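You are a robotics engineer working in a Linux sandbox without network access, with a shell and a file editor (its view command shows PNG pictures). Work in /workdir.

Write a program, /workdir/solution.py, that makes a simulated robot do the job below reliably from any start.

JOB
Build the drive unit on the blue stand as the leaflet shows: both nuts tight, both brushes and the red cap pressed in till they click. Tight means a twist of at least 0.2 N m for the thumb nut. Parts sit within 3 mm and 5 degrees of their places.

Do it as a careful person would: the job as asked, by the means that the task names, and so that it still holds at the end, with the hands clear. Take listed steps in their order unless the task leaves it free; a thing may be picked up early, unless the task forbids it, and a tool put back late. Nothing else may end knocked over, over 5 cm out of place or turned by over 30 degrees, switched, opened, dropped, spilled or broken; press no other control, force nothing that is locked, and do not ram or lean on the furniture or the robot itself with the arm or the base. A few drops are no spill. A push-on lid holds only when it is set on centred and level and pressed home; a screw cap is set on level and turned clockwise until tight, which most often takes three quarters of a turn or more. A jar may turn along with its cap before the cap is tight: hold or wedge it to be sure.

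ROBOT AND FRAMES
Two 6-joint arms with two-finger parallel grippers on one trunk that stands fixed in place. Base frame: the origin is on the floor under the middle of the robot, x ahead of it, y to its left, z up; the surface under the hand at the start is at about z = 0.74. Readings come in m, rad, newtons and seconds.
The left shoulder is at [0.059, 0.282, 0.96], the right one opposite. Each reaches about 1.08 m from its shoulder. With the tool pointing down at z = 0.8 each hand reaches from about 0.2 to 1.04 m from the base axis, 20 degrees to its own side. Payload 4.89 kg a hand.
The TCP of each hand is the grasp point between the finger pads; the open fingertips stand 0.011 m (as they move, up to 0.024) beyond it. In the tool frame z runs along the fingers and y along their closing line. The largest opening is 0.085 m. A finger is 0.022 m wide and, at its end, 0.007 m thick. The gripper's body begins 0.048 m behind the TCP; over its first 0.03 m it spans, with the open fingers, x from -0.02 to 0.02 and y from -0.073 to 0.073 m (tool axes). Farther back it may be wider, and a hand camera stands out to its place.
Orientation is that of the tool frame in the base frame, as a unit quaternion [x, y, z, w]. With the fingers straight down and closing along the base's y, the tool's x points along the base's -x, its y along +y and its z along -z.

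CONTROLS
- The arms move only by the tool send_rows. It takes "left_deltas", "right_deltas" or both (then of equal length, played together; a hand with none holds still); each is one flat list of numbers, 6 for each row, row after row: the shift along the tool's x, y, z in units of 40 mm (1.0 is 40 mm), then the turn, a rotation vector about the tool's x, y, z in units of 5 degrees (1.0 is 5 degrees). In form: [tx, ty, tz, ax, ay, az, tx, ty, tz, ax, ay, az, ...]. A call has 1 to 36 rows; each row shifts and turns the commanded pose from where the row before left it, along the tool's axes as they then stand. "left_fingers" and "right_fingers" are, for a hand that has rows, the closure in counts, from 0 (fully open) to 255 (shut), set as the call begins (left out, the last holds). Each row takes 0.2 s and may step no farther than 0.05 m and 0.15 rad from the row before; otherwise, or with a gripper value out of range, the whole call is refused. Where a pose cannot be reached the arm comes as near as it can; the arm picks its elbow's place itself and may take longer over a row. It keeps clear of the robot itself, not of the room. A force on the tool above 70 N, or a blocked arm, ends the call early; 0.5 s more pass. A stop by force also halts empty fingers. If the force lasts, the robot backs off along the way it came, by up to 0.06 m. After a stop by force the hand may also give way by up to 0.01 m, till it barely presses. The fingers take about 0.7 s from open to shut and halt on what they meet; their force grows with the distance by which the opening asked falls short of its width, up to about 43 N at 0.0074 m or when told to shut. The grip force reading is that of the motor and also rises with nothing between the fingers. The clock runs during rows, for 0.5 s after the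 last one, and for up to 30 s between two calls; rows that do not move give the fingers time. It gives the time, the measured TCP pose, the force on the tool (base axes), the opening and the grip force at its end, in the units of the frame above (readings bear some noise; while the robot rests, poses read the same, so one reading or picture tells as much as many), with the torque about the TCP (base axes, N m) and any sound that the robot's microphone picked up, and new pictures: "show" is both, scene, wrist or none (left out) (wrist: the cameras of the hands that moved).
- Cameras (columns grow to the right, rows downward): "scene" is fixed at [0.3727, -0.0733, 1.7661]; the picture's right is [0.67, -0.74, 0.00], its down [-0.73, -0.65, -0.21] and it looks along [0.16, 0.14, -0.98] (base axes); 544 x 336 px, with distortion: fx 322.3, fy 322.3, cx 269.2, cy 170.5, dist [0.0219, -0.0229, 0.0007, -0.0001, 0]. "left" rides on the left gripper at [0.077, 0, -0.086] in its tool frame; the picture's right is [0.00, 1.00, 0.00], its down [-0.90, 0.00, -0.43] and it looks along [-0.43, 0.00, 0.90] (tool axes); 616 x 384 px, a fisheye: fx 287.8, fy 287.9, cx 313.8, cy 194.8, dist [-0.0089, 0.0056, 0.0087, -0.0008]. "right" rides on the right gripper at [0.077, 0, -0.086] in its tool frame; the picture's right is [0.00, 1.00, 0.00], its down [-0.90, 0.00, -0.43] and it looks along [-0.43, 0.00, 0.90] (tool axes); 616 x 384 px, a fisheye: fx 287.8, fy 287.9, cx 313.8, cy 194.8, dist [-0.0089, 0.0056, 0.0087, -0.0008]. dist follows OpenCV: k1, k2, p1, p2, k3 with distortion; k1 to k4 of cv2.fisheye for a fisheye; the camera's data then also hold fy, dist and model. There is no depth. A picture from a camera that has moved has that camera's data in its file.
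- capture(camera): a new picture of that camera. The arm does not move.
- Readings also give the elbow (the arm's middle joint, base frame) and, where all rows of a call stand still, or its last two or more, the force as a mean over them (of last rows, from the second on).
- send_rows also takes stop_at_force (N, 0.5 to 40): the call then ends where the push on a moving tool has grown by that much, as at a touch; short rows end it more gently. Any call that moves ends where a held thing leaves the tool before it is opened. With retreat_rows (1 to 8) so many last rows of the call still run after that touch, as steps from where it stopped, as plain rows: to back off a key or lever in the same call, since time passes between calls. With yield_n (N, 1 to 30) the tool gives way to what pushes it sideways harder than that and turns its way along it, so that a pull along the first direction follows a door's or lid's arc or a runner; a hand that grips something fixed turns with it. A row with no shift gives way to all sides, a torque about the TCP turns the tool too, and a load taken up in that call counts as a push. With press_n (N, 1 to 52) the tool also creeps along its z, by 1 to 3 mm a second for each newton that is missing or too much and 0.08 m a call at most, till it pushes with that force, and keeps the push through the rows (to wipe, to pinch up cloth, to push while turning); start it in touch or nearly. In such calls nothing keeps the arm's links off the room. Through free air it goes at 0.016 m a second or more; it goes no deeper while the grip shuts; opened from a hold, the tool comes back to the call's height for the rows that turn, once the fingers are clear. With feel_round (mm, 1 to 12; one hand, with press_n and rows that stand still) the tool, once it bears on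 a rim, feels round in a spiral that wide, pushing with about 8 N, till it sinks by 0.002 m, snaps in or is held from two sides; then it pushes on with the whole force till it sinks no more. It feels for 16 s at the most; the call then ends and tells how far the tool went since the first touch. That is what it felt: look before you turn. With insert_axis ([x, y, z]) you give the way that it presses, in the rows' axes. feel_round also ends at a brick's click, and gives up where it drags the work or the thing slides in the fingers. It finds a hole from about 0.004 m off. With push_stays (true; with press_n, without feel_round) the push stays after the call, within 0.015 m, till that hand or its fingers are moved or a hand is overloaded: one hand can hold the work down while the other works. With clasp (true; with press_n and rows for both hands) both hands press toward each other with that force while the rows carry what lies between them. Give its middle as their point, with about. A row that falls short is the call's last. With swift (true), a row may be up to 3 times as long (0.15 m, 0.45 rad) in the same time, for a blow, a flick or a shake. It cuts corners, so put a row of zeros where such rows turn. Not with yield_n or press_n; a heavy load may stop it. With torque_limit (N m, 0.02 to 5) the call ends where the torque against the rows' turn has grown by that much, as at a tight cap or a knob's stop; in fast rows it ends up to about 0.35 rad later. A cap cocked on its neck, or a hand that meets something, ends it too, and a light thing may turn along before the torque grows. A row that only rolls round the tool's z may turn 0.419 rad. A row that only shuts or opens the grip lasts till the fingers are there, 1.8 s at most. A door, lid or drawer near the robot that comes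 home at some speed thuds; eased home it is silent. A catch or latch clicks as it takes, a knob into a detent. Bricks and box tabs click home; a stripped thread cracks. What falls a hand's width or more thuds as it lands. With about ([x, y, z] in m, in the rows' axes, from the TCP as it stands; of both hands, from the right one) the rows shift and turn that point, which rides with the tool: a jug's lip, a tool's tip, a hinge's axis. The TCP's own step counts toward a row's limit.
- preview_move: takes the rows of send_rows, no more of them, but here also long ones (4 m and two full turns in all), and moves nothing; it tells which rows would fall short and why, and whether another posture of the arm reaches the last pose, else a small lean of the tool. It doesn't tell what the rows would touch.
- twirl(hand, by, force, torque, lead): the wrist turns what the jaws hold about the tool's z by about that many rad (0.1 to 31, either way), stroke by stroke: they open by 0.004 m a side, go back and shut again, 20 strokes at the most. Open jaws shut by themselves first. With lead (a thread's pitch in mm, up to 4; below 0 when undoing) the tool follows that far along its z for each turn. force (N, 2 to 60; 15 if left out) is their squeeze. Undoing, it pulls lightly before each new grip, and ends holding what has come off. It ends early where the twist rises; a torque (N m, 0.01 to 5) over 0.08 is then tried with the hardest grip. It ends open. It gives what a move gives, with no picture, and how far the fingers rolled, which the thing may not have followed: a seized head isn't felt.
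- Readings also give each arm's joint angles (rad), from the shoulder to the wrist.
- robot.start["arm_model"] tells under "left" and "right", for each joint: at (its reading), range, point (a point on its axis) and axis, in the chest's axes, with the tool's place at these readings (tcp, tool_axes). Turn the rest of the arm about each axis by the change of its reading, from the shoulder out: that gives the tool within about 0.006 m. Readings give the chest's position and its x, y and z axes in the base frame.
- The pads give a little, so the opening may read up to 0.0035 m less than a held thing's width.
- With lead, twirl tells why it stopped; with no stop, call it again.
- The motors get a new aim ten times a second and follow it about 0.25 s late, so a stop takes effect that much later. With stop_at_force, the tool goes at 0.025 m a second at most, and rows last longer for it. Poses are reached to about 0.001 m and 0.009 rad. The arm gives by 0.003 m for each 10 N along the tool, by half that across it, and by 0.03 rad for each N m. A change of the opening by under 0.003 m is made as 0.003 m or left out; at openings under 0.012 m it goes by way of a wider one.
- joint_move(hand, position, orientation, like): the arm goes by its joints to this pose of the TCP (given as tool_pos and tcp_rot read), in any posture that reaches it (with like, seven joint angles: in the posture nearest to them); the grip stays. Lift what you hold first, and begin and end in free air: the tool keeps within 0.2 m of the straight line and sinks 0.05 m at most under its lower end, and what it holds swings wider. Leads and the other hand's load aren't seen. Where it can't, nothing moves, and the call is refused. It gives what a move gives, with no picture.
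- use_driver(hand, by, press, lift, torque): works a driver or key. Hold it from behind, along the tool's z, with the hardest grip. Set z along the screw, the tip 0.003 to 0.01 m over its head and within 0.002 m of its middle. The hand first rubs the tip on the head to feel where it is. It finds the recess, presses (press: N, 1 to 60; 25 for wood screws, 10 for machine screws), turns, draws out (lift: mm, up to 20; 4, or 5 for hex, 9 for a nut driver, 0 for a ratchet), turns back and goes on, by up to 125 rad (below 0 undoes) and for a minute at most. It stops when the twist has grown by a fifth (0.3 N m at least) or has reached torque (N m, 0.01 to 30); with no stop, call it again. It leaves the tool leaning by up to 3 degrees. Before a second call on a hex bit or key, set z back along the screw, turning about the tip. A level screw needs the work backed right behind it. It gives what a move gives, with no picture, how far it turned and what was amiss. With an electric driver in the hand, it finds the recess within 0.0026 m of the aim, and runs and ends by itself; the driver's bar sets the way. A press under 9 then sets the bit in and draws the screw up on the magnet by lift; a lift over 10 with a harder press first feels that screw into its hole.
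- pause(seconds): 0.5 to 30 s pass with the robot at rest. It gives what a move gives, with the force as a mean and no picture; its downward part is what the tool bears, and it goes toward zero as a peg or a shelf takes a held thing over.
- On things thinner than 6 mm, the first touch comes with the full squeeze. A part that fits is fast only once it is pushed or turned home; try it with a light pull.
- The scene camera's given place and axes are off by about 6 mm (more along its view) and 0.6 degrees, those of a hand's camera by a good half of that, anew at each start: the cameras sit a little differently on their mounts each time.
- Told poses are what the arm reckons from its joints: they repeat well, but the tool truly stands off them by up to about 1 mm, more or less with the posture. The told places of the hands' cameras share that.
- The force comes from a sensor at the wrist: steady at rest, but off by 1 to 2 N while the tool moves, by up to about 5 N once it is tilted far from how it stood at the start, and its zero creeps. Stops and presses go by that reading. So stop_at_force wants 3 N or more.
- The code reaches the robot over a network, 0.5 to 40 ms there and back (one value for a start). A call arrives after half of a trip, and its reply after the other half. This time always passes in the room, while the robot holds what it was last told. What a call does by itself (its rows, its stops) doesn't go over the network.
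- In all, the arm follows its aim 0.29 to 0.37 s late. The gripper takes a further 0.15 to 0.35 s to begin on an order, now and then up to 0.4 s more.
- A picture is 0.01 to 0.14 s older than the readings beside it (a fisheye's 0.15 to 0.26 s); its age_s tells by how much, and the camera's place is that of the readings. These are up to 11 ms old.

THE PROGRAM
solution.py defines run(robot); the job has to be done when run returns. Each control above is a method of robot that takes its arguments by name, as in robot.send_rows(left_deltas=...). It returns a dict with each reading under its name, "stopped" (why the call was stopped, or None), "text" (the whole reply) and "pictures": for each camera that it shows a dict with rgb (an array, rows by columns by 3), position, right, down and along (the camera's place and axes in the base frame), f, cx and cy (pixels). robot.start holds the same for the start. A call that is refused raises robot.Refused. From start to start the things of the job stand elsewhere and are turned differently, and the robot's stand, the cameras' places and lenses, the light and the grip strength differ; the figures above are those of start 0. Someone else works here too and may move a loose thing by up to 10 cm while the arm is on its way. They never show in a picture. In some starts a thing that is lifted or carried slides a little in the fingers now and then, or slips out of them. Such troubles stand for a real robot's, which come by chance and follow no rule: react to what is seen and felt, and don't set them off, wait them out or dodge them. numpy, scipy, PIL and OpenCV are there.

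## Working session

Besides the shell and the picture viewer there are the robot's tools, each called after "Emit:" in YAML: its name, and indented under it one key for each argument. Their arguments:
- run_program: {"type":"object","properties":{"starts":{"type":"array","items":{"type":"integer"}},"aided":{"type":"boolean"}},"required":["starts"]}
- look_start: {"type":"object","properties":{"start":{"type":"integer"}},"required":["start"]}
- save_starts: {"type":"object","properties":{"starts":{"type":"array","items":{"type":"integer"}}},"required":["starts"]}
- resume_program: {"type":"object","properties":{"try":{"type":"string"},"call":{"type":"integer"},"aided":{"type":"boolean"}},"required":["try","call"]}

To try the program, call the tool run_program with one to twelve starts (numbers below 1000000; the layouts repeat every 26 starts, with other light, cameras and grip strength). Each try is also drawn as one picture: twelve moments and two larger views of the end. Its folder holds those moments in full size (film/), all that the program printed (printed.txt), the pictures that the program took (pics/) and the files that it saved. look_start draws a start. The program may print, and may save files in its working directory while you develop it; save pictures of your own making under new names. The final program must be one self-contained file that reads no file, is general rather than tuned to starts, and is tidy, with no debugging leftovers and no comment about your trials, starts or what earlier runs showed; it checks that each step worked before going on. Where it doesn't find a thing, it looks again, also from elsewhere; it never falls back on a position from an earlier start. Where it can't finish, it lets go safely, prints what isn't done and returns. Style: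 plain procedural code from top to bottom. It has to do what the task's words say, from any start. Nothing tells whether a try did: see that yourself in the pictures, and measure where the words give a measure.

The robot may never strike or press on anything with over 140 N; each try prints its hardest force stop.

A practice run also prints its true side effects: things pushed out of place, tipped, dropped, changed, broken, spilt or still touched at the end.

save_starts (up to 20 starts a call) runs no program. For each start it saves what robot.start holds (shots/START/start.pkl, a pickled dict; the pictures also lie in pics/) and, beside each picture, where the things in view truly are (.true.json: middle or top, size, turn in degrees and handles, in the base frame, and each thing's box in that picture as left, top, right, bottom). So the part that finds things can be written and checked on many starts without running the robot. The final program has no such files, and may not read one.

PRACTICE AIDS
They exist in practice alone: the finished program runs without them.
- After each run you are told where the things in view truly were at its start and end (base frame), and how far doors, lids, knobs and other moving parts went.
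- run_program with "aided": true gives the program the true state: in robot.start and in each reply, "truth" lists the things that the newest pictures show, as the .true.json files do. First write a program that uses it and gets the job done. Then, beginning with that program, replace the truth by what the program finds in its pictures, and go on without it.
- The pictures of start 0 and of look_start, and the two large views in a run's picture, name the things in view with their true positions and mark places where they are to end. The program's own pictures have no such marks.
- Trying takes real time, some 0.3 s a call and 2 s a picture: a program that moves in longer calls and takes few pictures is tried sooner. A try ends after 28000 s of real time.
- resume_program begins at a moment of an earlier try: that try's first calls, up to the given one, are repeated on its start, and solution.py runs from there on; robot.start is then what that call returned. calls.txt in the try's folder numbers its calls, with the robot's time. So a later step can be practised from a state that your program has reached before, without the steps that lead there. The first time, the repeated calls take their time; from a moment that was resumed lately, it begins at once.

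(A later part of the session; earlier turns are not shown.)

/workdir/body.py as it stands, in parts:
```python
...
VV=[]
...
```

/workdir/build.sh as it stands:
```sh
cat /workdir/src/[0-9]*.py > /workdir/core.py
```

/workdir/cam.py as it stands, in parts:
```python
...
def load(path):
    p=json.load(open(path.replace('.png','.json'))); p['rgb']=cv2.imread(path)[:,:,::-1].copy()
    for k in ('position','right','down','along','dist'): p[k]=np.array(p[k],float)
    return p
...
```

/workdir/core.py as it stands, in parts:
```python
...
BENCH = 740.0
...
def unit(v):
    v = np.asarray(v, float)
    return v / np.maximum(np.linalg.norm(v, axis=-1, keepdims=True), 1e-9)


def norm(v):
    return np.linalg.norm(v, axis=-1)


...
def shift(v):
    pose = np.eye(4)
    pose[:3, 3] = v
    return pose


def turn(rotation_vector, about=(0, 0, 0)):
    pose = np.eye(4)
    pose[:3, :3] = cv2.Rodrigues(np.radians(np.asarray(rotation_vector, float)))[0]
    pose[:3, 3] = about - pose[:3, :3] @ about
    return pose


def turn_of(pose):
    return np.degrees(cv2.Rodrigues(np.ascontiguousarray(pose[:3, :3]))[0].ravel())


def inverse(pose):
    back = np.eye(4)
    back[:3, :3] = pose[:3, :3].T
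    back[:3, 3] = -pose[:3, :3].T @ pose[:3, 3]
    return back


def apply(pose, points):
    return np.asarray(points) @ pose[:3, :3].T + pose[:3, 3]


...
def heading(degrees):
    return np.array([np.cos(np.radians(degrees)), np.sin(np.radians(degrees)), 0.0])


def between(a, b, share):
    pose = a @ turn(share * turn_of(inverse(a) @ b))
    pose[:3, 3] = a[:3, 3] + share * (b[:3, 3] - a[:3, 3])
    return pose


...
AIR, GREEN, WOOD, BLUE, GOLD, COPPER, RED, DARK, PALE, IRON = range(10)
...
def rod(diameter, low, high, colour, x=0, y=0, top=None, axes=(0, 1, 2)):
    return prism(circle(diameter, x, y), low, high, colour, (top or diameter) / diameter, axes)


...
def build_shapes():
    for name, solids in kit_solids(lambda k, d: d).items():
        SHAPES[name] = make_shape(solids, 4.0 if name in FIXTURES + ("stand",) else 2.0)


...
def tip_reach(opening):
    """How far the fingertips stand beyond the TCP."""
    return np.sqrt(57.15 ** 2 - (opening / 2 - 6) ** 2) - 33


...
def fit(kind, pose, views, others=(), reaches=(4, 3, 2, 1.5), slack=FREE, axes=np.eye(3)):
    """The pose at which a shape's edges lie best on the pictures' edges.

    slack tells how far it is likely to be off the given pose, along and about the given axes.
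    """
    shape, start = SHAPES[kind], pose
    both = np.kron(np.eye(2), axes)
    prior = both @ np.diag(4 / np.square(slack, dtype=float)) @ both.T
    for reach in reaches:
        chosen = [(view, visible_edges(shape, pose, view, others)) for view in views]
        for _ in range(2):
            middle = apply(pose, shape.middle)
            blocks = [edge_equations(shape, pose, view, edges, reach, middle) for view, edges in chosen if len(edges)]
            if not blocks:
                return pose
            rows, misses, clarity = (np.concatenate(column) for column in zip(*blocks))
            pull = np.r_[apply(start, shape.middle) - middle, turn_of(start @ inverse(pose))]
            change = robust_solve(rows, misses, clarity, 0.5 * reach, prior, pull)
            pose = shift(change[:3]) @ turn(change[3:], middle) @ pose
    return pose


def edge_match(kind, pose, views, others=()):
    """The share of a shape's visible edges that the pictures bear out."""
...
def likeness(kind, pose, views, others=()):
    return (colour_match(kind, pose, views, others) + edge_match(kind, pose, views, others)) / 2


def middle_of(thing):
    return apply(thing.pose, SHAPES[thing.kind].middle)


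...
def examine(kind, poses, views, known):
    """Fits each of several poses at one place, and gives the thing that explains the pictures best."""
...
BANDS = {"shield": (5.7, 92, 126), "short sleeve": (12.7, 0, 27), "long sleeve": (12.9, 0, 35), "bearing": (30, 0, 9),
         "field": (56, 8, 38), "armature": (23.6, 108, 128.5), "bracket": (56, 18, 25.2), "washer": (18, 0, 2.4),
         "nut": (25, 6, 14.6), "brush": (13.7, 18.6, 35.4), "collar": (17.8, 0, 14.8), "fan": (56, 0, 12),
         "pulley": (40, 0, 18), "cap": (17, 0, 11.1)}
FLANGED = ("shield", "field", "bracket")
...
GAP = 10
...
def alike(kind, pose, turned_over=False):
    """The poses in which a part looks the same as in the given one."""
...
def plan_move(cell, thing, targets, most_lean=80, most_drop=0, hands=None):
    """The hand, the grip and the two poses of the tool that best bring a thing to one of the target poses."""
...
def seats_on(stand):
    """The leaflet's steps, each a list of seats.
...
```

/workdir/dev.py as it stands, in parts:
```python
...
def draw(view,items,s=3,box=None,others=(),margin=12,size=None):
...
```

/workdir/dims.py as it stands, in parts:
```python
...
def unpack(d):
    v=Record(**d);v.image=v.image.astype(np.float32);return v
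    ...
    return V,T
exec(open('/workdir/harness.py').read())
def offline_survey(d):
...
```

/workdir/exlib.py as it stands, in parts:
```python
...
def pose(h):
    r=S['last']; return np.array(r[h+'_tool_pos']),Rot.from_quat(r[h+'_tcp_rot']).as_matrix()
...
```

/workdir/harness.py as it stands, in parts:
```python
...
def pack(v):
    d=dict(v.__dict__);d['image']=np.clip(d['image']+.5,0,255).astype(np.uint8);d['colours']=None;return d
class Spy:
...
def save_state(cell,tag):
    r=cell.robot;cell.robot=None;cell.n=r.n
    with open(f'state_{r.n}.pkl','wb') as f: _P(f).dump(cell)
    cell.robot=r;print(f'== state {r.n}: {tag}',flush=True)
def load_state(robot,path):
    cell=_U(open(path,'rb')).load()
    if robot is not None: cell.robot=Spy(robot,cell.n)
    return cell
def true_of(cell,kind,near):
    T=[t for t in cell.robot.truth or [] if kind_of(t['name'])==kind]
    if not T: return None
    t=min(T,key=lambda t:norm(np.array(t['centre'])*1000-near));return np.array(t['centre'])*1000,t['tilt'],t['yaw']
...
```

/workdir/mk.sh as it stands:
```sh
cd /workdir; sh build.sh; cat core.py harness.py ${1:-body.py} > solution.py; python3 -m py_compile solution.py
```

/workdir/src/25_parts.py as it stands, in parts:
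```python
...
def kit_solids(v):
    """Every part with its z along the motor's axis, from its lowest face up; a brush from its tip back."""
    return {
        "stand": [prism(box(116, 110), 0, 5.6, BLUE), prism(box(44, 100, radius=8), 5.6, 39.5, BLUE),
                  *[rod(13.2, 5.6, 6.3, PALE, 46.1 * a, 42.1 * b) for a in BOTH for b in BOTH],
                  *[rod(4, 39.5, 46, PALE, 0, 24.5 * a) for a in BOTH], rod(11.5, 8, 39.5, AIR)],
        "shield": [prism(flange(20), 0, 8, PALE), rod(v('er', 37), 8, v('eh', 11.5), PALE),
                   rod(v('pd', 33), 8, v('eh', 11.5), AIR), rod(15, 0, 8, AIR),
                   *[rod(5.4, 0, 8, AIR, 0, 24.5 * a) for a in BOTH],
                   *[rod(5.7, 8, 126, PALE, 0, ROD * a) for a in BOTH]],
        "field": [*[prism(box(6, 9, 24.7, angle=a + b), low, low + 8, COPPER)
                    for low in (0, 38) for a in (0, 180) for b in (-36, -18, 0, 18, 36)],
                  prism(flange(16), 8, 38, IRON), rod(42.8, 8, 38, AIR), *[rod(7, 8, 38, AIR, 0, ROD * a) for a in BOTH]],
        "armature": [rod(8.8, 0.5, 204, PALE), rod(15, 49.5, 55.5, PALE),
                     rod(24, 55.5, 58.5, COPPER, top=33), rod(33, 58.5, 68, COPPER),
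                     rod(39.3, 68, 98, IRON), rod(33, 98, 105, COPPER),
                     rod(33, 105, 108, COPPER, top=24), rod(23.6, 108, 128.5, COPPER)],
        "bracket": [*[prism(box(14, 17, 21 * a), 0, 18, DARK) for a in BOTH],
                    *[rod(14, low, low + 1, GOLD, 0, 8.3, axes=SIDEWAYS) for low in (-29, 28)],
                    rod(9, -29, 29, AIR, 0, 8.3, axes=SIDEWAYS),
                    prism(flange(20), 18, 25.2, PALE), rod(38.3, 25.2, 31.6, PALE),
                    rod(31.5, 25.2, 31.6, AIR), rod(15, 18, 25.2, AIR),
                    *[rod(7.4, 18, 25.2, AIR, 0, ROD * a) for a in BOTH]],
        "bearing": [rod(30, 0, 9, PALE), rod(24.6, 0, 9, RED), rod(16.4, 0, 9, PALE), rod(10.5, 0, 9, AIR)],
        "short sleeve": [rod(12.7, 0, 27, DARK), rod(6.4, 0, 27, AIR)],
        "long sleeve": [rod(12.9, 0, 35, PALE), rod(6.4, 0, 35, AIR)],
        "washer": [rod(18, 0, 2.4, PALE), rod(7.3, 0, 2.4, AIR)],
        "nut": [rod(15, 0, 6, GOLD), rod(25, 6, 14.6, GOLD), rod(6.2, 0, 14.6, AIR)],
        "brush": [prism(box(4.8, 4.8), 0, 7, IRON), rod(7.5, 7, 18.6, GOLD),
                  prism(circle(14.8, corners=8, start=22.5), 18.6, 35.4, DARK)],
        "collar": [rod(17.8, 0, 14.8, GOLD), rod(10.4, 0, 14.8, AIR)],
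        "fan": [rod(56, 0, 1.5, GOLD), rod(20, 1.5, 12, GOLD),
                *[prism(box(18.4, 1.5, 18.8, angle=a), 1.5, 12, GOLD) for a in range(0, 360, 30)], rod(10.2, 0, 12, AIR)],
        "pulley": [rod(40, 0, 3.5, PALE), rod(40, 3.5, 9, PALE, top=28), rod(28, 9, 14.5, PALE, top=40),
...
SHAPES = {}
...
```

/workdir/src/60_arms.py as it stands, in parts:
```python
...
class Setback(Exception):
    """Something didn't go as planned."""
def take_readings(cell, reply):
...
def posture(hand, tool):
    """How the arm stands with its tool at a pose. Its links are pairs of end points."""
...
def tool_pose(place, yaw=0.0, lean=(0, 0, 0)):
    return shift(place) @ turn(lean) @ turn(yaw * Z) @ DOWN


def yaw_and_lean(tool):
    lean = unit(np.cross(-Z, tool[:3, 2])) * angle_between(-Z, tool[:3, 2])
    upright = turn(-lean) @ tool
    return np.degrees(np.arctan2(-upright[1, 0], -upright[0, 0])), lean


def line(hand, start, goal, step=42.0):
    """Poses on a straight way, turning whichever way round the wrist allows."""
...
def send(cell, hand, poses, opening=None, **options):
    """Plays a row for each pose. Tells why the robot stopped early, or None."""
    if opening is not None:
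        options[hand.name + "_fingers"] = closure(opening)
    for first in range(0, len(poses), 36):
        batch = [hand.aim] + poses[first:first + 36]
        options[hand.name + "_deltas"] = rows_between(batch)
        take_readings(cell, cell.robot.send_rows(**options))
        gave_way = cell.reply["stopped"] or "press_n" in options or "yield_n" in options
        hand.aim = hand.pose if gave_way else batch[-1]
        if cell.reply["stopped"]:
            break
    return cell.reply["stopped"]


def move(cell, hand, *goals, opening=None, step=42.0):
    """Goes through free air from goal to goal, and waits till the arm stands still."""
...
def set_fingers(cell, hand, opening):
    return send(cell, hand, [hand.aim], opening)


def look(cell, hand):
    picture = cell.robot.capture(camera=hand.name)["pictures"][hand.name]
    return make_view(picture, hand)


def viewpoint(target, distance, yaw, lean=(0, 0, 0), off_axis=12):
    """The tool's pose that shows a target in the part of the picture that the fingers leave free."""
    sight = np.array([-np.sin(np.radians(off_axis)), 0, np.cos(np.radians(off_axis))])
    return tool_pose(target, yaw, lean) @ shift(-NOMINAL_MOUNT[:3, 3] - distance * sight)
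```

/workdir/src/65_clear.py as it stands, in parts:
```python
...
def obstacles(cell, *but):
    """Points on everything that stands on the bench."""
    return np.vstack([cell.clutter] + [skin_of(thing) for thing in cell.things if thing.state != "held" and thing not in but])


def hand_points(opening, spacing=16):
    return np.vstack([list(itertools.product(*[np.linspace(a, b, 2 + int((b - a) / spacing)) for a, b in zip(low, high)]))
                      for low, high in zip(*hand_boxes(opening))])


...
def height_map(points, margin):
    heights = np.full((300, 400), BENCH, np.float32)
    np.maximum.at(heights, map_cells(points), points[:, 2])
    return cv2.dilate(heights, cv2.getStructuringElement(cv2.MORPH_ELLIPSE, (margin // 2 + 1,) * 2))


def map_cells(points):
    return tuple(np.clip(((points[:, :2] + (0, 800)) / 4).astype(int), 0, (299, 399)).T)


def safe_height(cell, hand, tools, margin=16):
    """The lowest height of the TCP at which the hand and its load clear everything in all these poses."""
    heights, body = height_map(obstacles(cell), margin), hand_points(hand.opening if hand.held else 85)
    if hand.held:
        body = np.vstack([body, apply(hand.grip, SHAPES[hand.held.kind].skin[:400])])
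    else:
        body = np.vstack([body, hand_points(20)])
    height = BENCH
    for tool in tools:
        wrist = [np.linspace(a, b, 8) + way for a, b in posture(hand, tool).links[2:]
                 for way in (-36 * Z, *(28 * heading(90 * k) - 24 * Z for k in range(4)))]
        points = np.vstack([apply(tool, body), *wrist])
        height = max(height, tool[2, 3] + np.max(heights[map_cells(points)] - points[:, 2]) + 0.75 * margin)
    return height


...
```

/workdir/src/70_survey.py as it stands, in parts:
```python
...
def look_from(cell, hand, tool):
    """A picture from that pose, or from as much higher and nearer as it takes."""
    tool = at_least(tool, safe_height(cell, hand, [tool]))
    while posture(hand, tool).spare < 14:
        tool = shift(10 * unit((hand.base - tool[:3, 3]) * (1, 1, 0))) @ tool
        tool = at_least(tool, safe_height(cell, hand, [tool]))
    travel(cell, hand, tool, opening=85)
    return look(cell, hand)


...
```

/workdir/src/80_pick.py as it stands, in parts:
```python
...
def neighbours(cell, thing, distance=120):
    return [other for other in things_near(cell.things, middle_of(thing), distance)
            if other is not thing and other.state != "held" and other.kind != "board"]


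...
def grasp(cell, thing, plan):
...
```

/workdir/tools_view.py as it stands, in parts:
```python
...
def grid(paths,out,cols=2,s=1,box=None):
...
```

View /workdir/runs/013_start20/film.png

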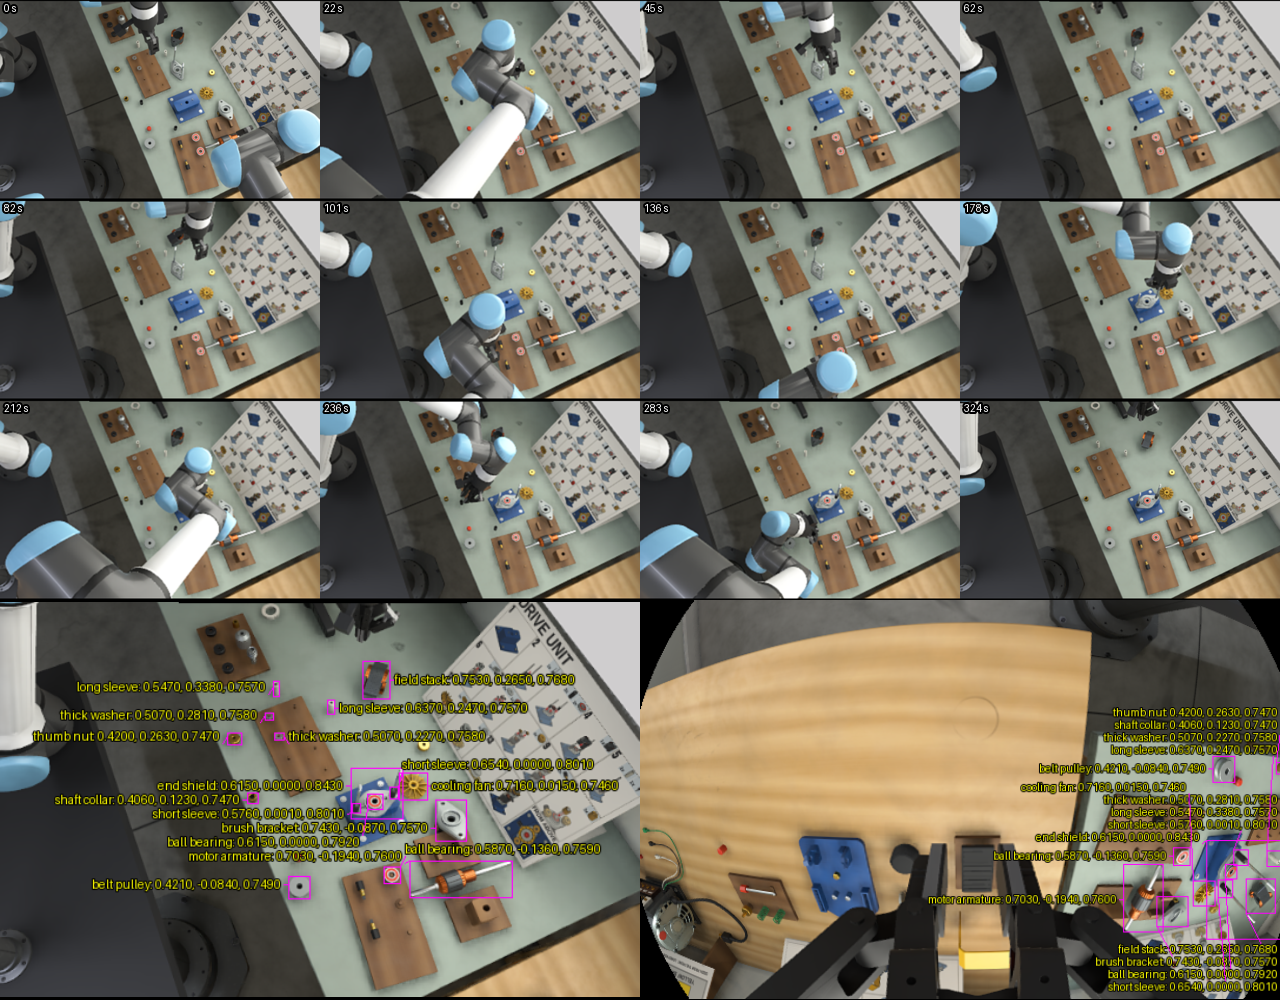

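```bash
cd /workdir
cat > vv.py <<'E'
from dims import *
import sys
build_shapes();VV=pickle.load(open(sys.argv[1]+'/VV.pkl','rb'));sel=sys.argv[2:]
ims=[]
for n,(k,tag,v,p) in enumerate(VV):
    if sel and not any(s in (k,tag,str(n),k+':'+tag) for s in sel): continue
    im=draw(unpack(v),[(k,p)],size=400,margin=22);cv2.putText(im,f'{n} {k} {tag}',(3,14),0,.5,(0,255,255),1);ims.append(im)
grid(ims,'view/a.png',cols=min(4,len(ims)) if len(ims)!=6 else 3)
E
python3 vv.py runs/013_start20 0 1 2 4 7 8
```

```text
(no output)
```

View /workdir/view/a.png

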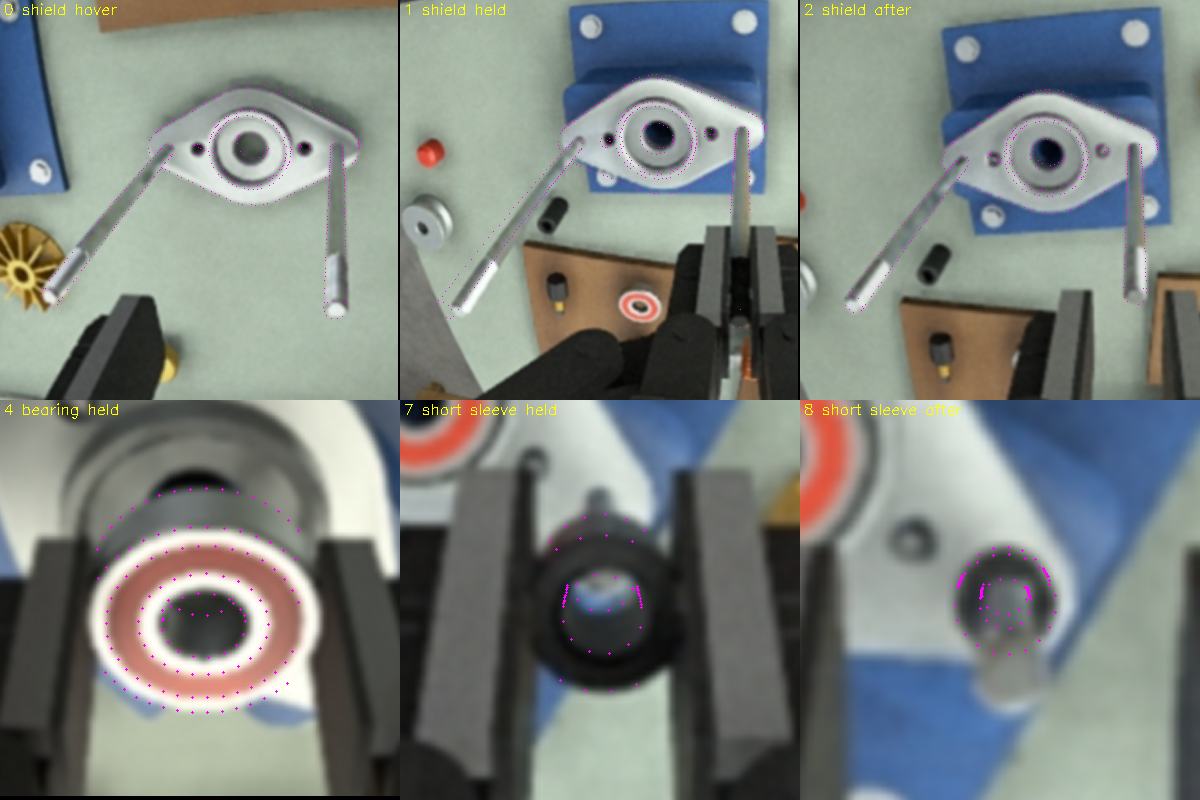

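```bash
cd /workdir && python3 - <<'E'
p='/workdir/src/25_parts.py';s=open(p).read()
s=s.replace("""rod(v('er', 37), 8, v('eh', 11.5), PALE),
                   rod(v('pd', 33), 8, v('eh', 11.5), AIR), rod(15, 0, 8, AIR),""","""rod(38, 8, 14, PALE), rod(31.5, 8, 14, AIR), rod(15, 0, 8, AIR),""")
s=s.replace("rod(6.4, 0, 27, AIR)","rod(7, 0, 27, AIR)").replace("rod(6.4, 0, 35, AIR)","rod(7, 0, 35, AIR)").replace("rod(10.5, 0, 9, AIR)","rod(11, 0, 9, AIR)")
open(p,'w').write(s)
p='/workdir/src/65_clear.py';s=open(p).read()
i=s.index("def safe_height(")
s=s[:i]+'''def safe_heights(cell, hand, tools, floor=BENCH, margin=16):
    """For each pose, the lowest height of the TCP at which the hand and its load clear everything."""
    ground = np.maximum(height_map(obstacles(cell), margin), floor)
    if hand.held:
        body = np.vstack([hand_points(hand.opening), apply(hand.grip, SHAPES[hand.held.kind].skin[:600])])
    else:
        body = np.vstack([hand_points(85), hand_points(20)])
    heights = []
    for tool in tools:
        wrist = [np.linspace(a, b, 8) + way for a, b in posture(hand, tool).links[2:]
                 for way in (-36 * Z, *(28 * heading(90 * k) - 24 * Z for k in range(4)))]
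        points = np.vstack([apply(tool, body), *wrist])
        heights.append(tool[2, 3] + np.max(ground[map_cells(points)] - points[:, 2]) + 0.75 * margin)
    return np.array(heights)


def at_least(tool, height):
    return shift(max(0, height - tool[2, 3]) * Z) @ tool


def above(cell, hand, tool):
    return at_least(tool, safe_heights(cell, hand, [tool])[0])


def drawn_in(hand, tool, spare=8):
    while posture(hand, tool).spare < spare:
        tool = shift(3 * unit((hand.base - tool[:3, 3]) * (1, 1, 0))) @ tool
    return tool


def cross_over(cell, hand, goal, opening=None, floor=BENCH):
    """Goes straight up, across no higher than needed, and straight down to the goal."""
    way = [hand.aim] + line(hand, hand.aim, goal, 12)
    for _ in range(2):
        heights = ndimage.maximum_filter1d(safe_heights(cell, hand, way, floor), 7)
        heights = np.minimum(np.maximum.accumulate(heights), np.maximum.accumulate(heights[::-1])[::-1])
        way = [drawn_in(hand, at_least(tool, height)) for tool, height in zip(way, heights)]
    move(cell, hand, *way[:-1:3], way[-1], goal, opening=opening)


def park(cell, hand):
    place = tool_pose(hand.base + (330, 110 * hand.side, 70))
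    if norm(hand.aim[:3, 3] - place[:3, 3]) > 10:
        cross_over(cell, hand, place, floor=BENCH + 180)


def travel(cell, hand, goal, opening=None):
    park(cell, hand.other)
    far = norm(goal[:2, 3] - hand.aim[:2, 3]) > 130
    from_afar = abs(hand.aim[1, 3]) > 500 and hand.aim[2, 3] > BENCH + 250
    cross_over(cell, hand, goal, opening, BENCH + (180 if from_afar else 40 if far else 0))


'''
open(p,'w').write(s)
p='/workdir/src/70_survey.py';s=open(p).read()
i=s.index("    tool = at_least(tool, safe_height(cell, hand, [tool]))");j=s.index("    travel(cell, hand, tool, opening=85)")
s=s[:i]+'''    for _ in range(2):
        tool = above(cell, hand, drawn_in(hand, tool, 14))
'''+s[j:]
open(p,'w').write(s)
p='/workdir/src/60_arms.py';s=open(p).read()
s=s.replace('''        gave_way = cell.reply["stopped"] or "press_n" in options or "yield_n" in options
        hand.aim = hand.pose if gave_way else batch[-1]
''','''        gave_way = cell.reply["stopped"] or "press_n" in options or "yield_n" in options
        hand.aim = hand.pose if gave_way else batch[-1]
        if "row's line" in (cell.reply["stopped"] or ""):
            way = unit(batch[-1][:3, 3] - batch[0][:3, 3])
            hand.aim = shift(way * (way @ (hand.pose[:3, 3] - batch[-1][:3, 3]))) @ batch[-1]
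''')
open(p,'w').write(s)
p='/workdir/src/80_pick.py';s=open(p).read()
s+='''def check_grip(cell, hand, slack=(3, 0.4, 1, 0.7, 5, 3)):
    """Looks how the held part sits between the fingers."""
    kind, view = hand.held.kind, look(cell, hand)
    pads = (tip_reach(hand.opening) - 8) * Z
    starts = [turn(angles, pads) @ hand.grip for angles in itertools.product((0,), (0, -4, 4), (0, -5, 5) if kind in FLANGED else (0,))]
    poses = [fit(kind, view.tool @ start, [view], (), (6, 4, 3, 2, 1.5), slack, view.tool[:3, :3]) for start in starts]
    scores = [edge_match(kind, pose, [view]) - 0.02 * (number > 0) for number, pose in enumerate(poses)]
    grip = inverse(view.tool) @ poses[np.argmax(scores)]
    note("inhand", apply(grip, SHAPES[kind].middle) - apply(hand.grip, SHAPES[kind].middle), turn_of(grip @ inverse(hand.grip)), max(scores), keep=(kind, view, view.tool @ grip))
    hand.grip = grip


'''
open(p,'w').write(s)
E
cat > src/85_fit.py <<'E'
# ---------------------------------------------------------------- putting parts in place

def offset_from(hand, target):
    return (inverse(target) @ hand.pose @ hand.grip)[:3, 3]


def tool_before(hand, target, distance):
    return target @ shift(distance * Z) @ inverse(hand.grip)


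def advance(cell, hand, target, entry, end, force=5):
    """Pushes the part toward its seat, slowly where it is likely to touch. Tells whether it did."""
    first = offset_from(hand, target)[2]
    distances = [first]
    while distances[-1] > end:
        slow = entry - 4 < distances[-1] < entry + 6 or distances[-1] < end + 10
        distances.append(max(end, distances[-1] - (1.5 if slow else 5)))
    poses = [shift((distance - first) * target[:3, 2]) @ hand.aim for distance in distances[1:] + [end]]
    return send(cell, hand, poses, stop_at_force=force)


def insert(cell, hand, seat, plan):
    target = plan.target
    travel(cell, hand, tool_before(hand, target, seat.entry + 10))
    check_grip(cell, hand)
    start = seat.entry + 3
    for attempt in range(6):
        move(cell, hand, tool_before(hand, target, start), step=5)
        note("before", offset_from(hand, target))
        touched = advance(cell, hand, target, start - 3, plan.drop or -4)
        left = offset_from(hand, target)[2]
        note("advanced", offset_from(hand, target), hand=hand)
        if touched and left > plan.drop + 2.5 and attempt % 2:
            send(cell, hand, 3 * [hand.aim], press_n=8, feel_round=4, insert_axis=list(-target[:3, 2] @ hand.aim[:3, :3]))
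            note("felt", offset_from(hand, target), hand=hand)
            touched = advance(cell, hand, target, start - 3, plan.drop or -4)
            left = offset_from(hand, target)[2]
            note("advanced", offset_from(hand, target), hand=hand)
        if left <= plan.drop + 2.5:
            return
        check_grip(cell, hand)
        start = left + 2.5
    raise Setback(f"the {seat.kind} would not go in")


E
cat >> harness.py <<'E'
VV=[];CELLS=[]
def note(tag,*a,hand=None,keep=None):
    s=' '.join(f'{x:.2f}' if isinstance(x,float) else str(x) for x in a)
    if hand is not None:
        r=CELLS[-1].reply;snd=[l[:150] for l in r['text'].split('\n') if not l.startswith(('left_','right_','chest','clock')) and 'joints allow' not in l]
        snd=[l[:18]+' FORCE' if 'as much as was asked' in l and 'force' in l else l for l in snd]
        s+=f" F{hand.force.round(1)} Tz{hand.torque[2]:.2f} o{hand.opening:.1f} {snd or ''}"
    if keep:
        s+=f' #{len(VV)}';VV.append(0)
        with open('VV.pkl','ab') as f: pickle.dump((keep[0],tag,pack(keep[1]),keep[2]),f)
    print('  ',tag,s,flush=True)
E
python3 - <<'E'
p='/workdir/harness.py';s=open(p).read()
s=s.replace("    if robot is not None: cell.robot=Spy(robot,cell.n)\n","    if robot is not None: cell.robot=Spy(robot,cell.n)\n    CELLS.append(cell)\n");open(p,'w').write(s)
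p='/workdir/vv.py';s=open(p).read()
s=s.replace("VV=pickle.load(open(sys.argv[1]+'/VV.pkl','rb'))","VV=load_vv(sys.argv[1])");open(p,'w').write(s)
open('/workdir/dims.py','a').write('''def load_vv(d):
    f=open(('' if '/' in d else '/workdir/runs/')+d+'/VV.pkl','rb');L=[]
    while f.peek(1): L.append(pickle.load(f))
    return L
''')
E
cat > body.py <<'E'
def fetch(cell,seat):
    kind=seat.kind;th=[t for t in cell.things if t.kind==kind and t.state=='loose'][0];w=BANDS[kind][0]
    args=(alike(kind,seat.pose),1 if kind=='nut' else 80,seat.drop)
    p=plan_move(cell,th,*args);hand=p.hand;print(kind,hand.name,p.pitch,np.array(p.costs))
    yaw=yaw_and_lean(p.pick)[0]
    V=[look_from(cell,hand,viewpoint(middle_of(th),190,yaw))]
    travel(cell,hand,p.pick@shift(-28*Z),opening=85);V.append(look(cell,hand))
    new=examine(kind,[th.pose],V,[t for t in cell.things if t is not th]);note('moved',middle_of(new)-middle_of(th),new.score,true_of(cell,kind,middle_of(th)),keep=(kind,V[-1],new.pose));th.pose=new.pose
    p=plan_move(cell,th,*args,hands=[hand]);move(cell,hand,p.pick@shift(-28*Z),opening=w+GAP)
    grasp(cell,th,p);note('grasp',hand=hand)
    move(cell,hand,shift(25*Z)@hand.aim,step=10);note('lifted',hand=hand)
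    return th,p
def letgo(cell,seat,th,p):
    hand=p.hand;kind=seat.kind;w=BANDS[kind][0]
    set_fingers(cell,hand,w+GAP);hand.held=None;th.state='fixed';th.pose=seat.pose
    move(cell,hand,above(cell,hand,shift(20*Z)@hand.aim));v=look(cell,hand)
    pose=fit(kind,seat.pose,[v],neighbours(cell,th),slack=(.3,.3,4,1,1,2));note('after',pose[:3,3]-seat.pose[:3,3],likeness(kind,pose,[v],neighbours(cell,th)),true_of(cell,kind,middle_of(th)),middle_of(th),keep=(kind,v,pose))
    take_readings(cell,cell.robot.pause(seconds=.5));save_state(cell,kind)
def simple(cell,seat):
    th,p=fetch(cell,seat);insert(cell,p.hand,seat,p);letgo(cell,seat,th,p)
def run(robot):
    build_shapes();cell=load_state(robot,'/workdir/runs/013_start20/state_153.pkl')
    for step in seats_on(cell.stand)[2:6]:
        for seat in step: simple(cell,seat)
E
sh mk.sh; tail -2 runs/013_start20/calls.txt
```

```text
162 322.0 s send_rows
163 323.7 s send_rows
```

Emit:
resume_program:
  try: "013_start20"
  call: 153
  aided: true

```text
start 20: the program crashed; ended at 551 s after 116 calls; force stops 0; side effects: mb field is still touched; picture: runs/014_start20/film.png
truly, at the start (base frame, m): end shield middle [0.653, 0.159, 0.803], turned -3.0 degrees; field stack middle [0.719, 0.3, 0.763], turned -50.0 degrees; motor armature middle [0.703, -0.194, 0.76], turned 84.0 degrees; brush bracket middle [0.743, -0.087, 0.757], turned 173.0 degrees; ball bearing middle [0.587, -0.136, 0.759], turned -98.0 degrees; short sleeve middle [0.535, -0.07, 0.753], turned -72.0 degrees; long sleeve middle [0.547, 0.338, 0.757], turned 141.0 degrees; thick washer middle [0.507, 0.281, 0.758], turned -90.0 degrees; ball bearing middle [0.579, -0.19, 0.759], turned -98.0 degrees; short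 sleeve middle [0.456, 0.081, 0.753], turned 70.0 degrees; long sleeve middle [0.637, 0.247, 0.757], turned 122.0 degrees; thick washer middle [0.507, 0.227, 0.758], turned -90.0 degrees; shaft collar middle [0.406, 0.123, 0.747], turned 47.0 degrees; cooling fan middle [0.716, 0.015, 0.746], turned 131.0 degrees; belt pulley middle [0.421, -0.084, 0.749], turned -159.0 degrees; thumb nut middle [0.42, 0.263, 0.747], turned 86.0 degrees
truly, at the end (base frame, m): end shield middle [0.601, -0.126, 0.767], turned -6.0 degrees; field stack middle [0.604, -0.114, 0.768], turned -12.0 degrees; motor armature middle [0.615, 0.0, 0.848], turned 99.0 degrees; brush bracket middle [0.616, 0.0, 0.873], turned 90.0 degrees; ball bearing middle [0.568, -0.158, 0.761], turned -98.0 degrees; short sleeve middle [0.572, -0.078, 0.763], turned 167.0 degrees; long sleeve middle [0.739, 0.087, 0.747], turned -146.0 degrees; thick washer middle [0.507, 0.281, 0.758], turned -90.0 degrees; ball bearing middle [0.576, -0.22, 0.759], turned -97.0 degrees; short sleeve middle [0.648, -0.094, 0.771], turned -12.0 degrees; long sleeve middle [0.426, 0.102, 0.747], turned -123.0 degrees; thick washer middle [0.507, 0.227, 0.758], turned -90.0 degrees; shaft collar middle [0.406, 0.123, 0.747], turned 46.0 degrees; cooling fan middle [0.718, 0.015, 0.746], turned 127.0 degrees; belt pulley middle [0.421, -0.084, 0.749], turned -159.0 degrees; thumb nut middle [0.42, 0.263, 0.747], turned 86.0 degrees
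 87., 747.]), 90, -146.0) [654.38   0.26 862.5 ] #13
== state 225: long sleeve
long sleeve left 0 [0.85 0.   1.51]
   moved [-0.08  0.19  0.  ] 0.82 (array([637., 247., 757.]), 0, 122.0) #14
   grasp  F[-0.5  0.1  0.6] Tz0.01 o12.7 
   lifted  F[-0.6 -0.4 -0.3] Tz0.00 o12.7 
   inhand [-0.14  0.08  0.03] [ 0.01 -0.24 -0.03] 0.70 #15
   before [-0.63  0.24 63.66]
   advanced [-0.67 -0.17 -4.24] F[ 0.  -0.4  0.4] Tz0.01 o12.7 
   after [ 0.   -0.03  0.63] 0.19 (array([426., 102., 747.]), 90, -123.0) [576.38   0.11 862.5 ] #16
== state 241: long sleeve
bracket right -30 [1.08 0.67 1.02]
   moved [-0.89 -0.85  1.14] 0.70 (array([743., -87., 757.]), 14, 173.0) #17
   grasp  F[ 0.1 -0.3  2.1] Tz-0.03 o57.6 
   lifted  F[ 0.2 -0.5 -1.9] Tz0.01 o57.1 
   inhand [-0.47  0.26  0.22] [-0.04 -0.55 -0.41] 0.67 #18
   before [-0.02  0.22 73.34]
   advanced [-0.22  0.15 70.46] F[-1.6 -0.3 -0.5] Tz-0.01 o57.1 ['stopped in row 6 ( FORCE']
   inhand [-0.12  0.11  0.11] [-0.19 -0.17 -0.02] 0.68 #19
   before [-0.09 -0.21 72.98]
   advanced [-0.06 -0.48 70.6 ] F[-1.2 -0.8 -1. ] Tz0.03 o57.1 ['stopped in row 5 ( FORCE']
   felt [ 0.91  0.85 -3.93] F[-1.   0.1 -0.4] Tz-0.03 o57.6 ['the right tool went since the first touch: [-0.001, 0.0009, -0.0743]', 'stopped in row 3 (right hand): it sank and bears again, or is held from two sides; the commanded pose is now the measured one']
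   advanced [ 0.91  0.85 -3.93] F[-1.2  0.1 -0.5] Tz-0.04 o58.1 
   after [ 0.01  0.15 -3.7 ] 0.67 (array([616.,   0., 873.]), 0, 90.0) [615.38   0.18 877.8 ] #20
== state 263: bracket
bearing right 0 [2.11 0.   1.76]
   moved [ 0.14 -0.83 -0.  ] 0.13 (array([ 567., -155.,  759.]), 154, -104.0) #21
Traceback (most recent call last):
  File "solution.py", line 1455, in run
    for seat in step: simple(cell,seat)
                      ~~~~~~^^^^^^^^^^^
  File "solution.py", line 1451, in simple
    th,p=fetch(cell,seat);insert(cell,p.hand,seat,p);letgo(cell,seat,th,p)
         ~~~~~^^^^^^^^^^^
  File "solution.py", line 1441, in fetch
    grasp(cell,th,p);note('grasp',hand=hand)
    ~~~~~^^^^^^^^^^^
  File "solution.py", line 1322, in grasp
    raise Setback(f"the fingers met something on their way to the {thing.kind}")
<run_path>.Setback: the fingers met something on their way to the bearing
```

```bash
cd /workdir && head -48 runs/014_start20/printed.txt | cut -c1-250; python3 vv.py 014_start20 0 1 2 3 4 5 6 7 8 9 10 11
```

```text
field left 0 [0.68 0.03 0.  ]
   moved [-0.33  0.33  0.  ] 0.66 (array([719., 300., 763.]), 0, -50.0) #0
   grasp  F[-0.2 -0.6  0.1] Tz0.00 o55.9 
   lifted  F[-0.2  0.2 -4.9] Tz-0.01 o55.9 
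   inhand [-0.17  0.18 -0.41] [-0.05 -0.55  0.64] 0.65 #1
   before [-1.61 -1.39 93.81]
   advanced [-0.61 -0.45  0.31] F[-0.4  0.3 -2. ] Tz-0.03 o55.9 ['stopped in row 26  FORCE']
   after [ 0.02 -0.46  0.93] 0.60 (array([615.,  -1., 830.]), 0, -90.0) [615.38   0.19 830.  ] #2
== state 170: field
armature right -45 [2.79 3.14 2.15]
   moved [-0.04 -0.02 -0.76] 0.68 (array([ 703., -194.,  760.]), 90, 84.0) #3
   grasp  F[0.6 0.5 3.2] Tz0.03 o24.0 
   lifted  F[ 1.   0.3 -1.6] Tz0.08 o24.0 
   inhand [-0.91 -0.01  0.05] [-0.05 -9.56  0.53] 0.39 #4
   before [ 2.27 -0.22 55.2 ]
   advanced [ 2.44  0.01 54.99] F[ 1.   1.6 -2.1] Tz-0.04 o24.0 ['stopped in row 4 ( FORCE']
   inhand [-1.41  0.15 -0.12] [ 0.06 -2.88 -0.84] 0.36 #5
   before [ 3.08  0.01 58.99]
   advanced [ 4.85  0.01 57.95] F[ 1.5  4.  -3.3] Tz-0.02 o24.0 ['stopped in row 5 ( FORCE']
   felt [ 7.6  -1.82 51.73] F[-0.2  0.5 -3.1] Tz-0.05 o23.5 ['the right tool went since the first touch: [0.0038, 0.0089, -0.0063]', 'stopped in row 3 (right hand): it sank and bears again, or is held from two sides; the commanded pose is now the mea
   advanced [ 7.94 -2.07 51.54] F[-0.1  0.2 -3. ] Tz-0.03 o23.5 ['stopped in row 3 ( FORCE']
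   inhand [-1.61  0.25 -0.15] [-0.06 -2.49  0.67] 0.39 #6
   before [ 6.01 -1.9  57.32]
   advanced [ 8.43 -2.04 56.3 ] F[ 0.7  2.5 -4.6] Tz-0.02 o23.5 ['stopped in row 3 ( FORCE']
   inhand [-2.69 -0.09  0.93] [-0.   -8.73  0.16] 0.38 #7
   before [ 9.66 -1.96 63.05]
   advanced [ 9.89 -1.59 63.06] F[ 0.8  1.8 -3.5] Tz0.00 o23.5 ['stopped in row 3 ( FORCE']
   felt [28.9   1.26 54.26] F[ 0.9  0.1 -2.5] Tz0.05 o23.5 ['the right tool went since the first touch: [-0.0026, 0.0092, -0.01]', 'stopped in row 3 (right hand): it sank and bears again, or is held from two sides; the commanded pose is now the measu
   advanced [28.72  1.25 54.2 ] F[ 1.1 -1.3 -1.9] Tz0.06 o23.5 ['stopped in row 4 ( FORCE']
   inhand [-1.17  0.12  0.62] [ 0.48 -3.46 -3.54] 0.43 #8
   before [ 9.81 -0.12 64.39]
   advanced [ 9.82 -0.21 64.37] F[-0.4  0.2 -2.7] Tz-0.01 o23.5 ['stopped in row 2 ( FORCE']
   inhand [-2.41 -0.02  0.64] [-0.08 -7.52  0.44] 0.51 #9
   before [ 6.68 -0.8  66.87]
   advanced [ 7.88 -0.5  36.07] F[-0.4 -1.6 -4.5] Tz-0.02 o23.5 ['stopped in row 12  FORCE']
   felt [ 3.74 -1.4   2.14] F[ 0.2 -0.9 -2. ] Tz0.02 o23.5 ['the right tool went since the first touch: [-0.0003, -0.0031, -0.034]', 'stopped in row 3 (right hand): it sank and bears again, or is held from two sides; the commanded pose is now the mea
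   advanced [ 3.74 -1.4   2.14] F[-0.5 -1.  -2.1] Tz0.00 o23.5 ['stopped in row 4 ( FORCE']
   after [-1.43  0.28  4.51] 0.54 (array([616.,   3., 848.]), 2, 98.0) [615.38   0.18 849.25] #10
== state 208: armature
long sleeve left 0 [0.85 0.   1.51]
   moved [-0.37  0.15  0.  ] 0.80 (array([547., 338., 757.]), 0, 141.0) #11
   grasp  F[-0.3 -0.3  0.1] Tz0.00 o12.7 
   lifted  F[-0.7  0.3 -0.7] Tz-0.01 o12.7 
   inhand [-0.55  0.13  0.01] [ 0.01 -0.37 -0.04] 0.60 #12
   before [ 0.65  0.08 64.29]
   advanced [-0.82  0.27 -4.31] F[-0.1 -0.4 -0.2] Tz0.01 o12.7 
   after [ 0.02 -0.06  0.43] 0.20 (array([739.,  87., 747.]), 90, -146.0) [654.38   0.26 862.5 ] #13
== state 225: long sleeve
```

View /workdir/view/a.png

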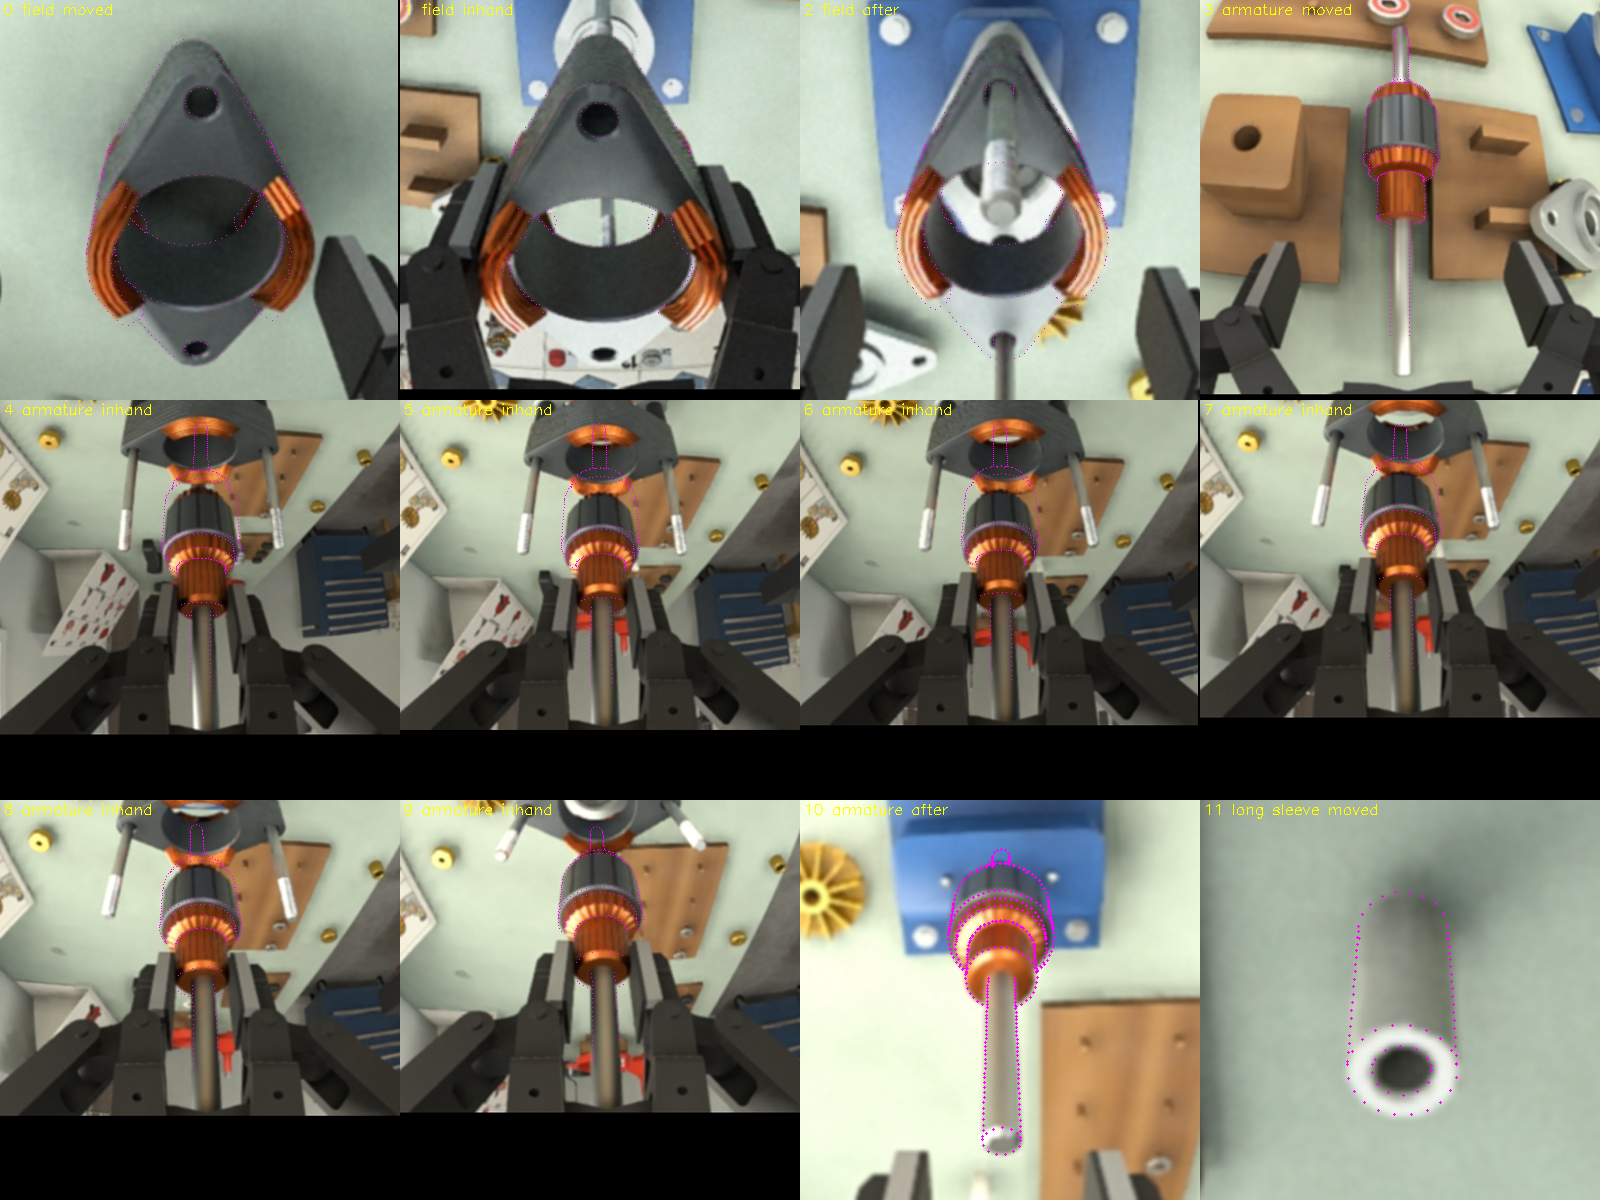

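```bash
cd /workdir
cp body.py body_parts.py; cat > body.py <<'E'
def run(robot):
    build_shapes();cell=load_state(robot,'/workdir/runs/013_start20/state_153.pkl');hand=cell.hands[1]
    p=tool_pose((615,-60,960));travel(cell,hand,p);hand.aim=p
    def go(d,n=1,rot=(0,0,0),**k):
        g=shift(d)@turn(rot,hand.aim[:3,3])@hand.aim;send(cell,hand,[between(hand.aim,g,(i+1)/n) for i in range(n)]+[g],**k)
        print(d,rot if any(rot) else '',hand.pose[:3,3]-g[:3,3],turn_of(hand.pose@inverse(g)))
    for i in range(2): go((0,0,0))
    for i in range(6): go((0,0,-1.5))
    for i in range(3): go((0,0,1.5))
    for i in range(5): go((0,0.3,-1.5))
    for i in range(5): go((0,-0.3,0))
    for i in range(4): go((0.4,0,0))
    for i in range(3): go((0,0,6));go((0,0,-6),4,stop_at_force=5)
    for i in range(4): go((0,0,0),rot=(0,0.15,0))
    for i in range(4): go((0,0,-1.5),rot=(0.15,0,0))
E
sh mk.sh
```

```text
(no output)
```

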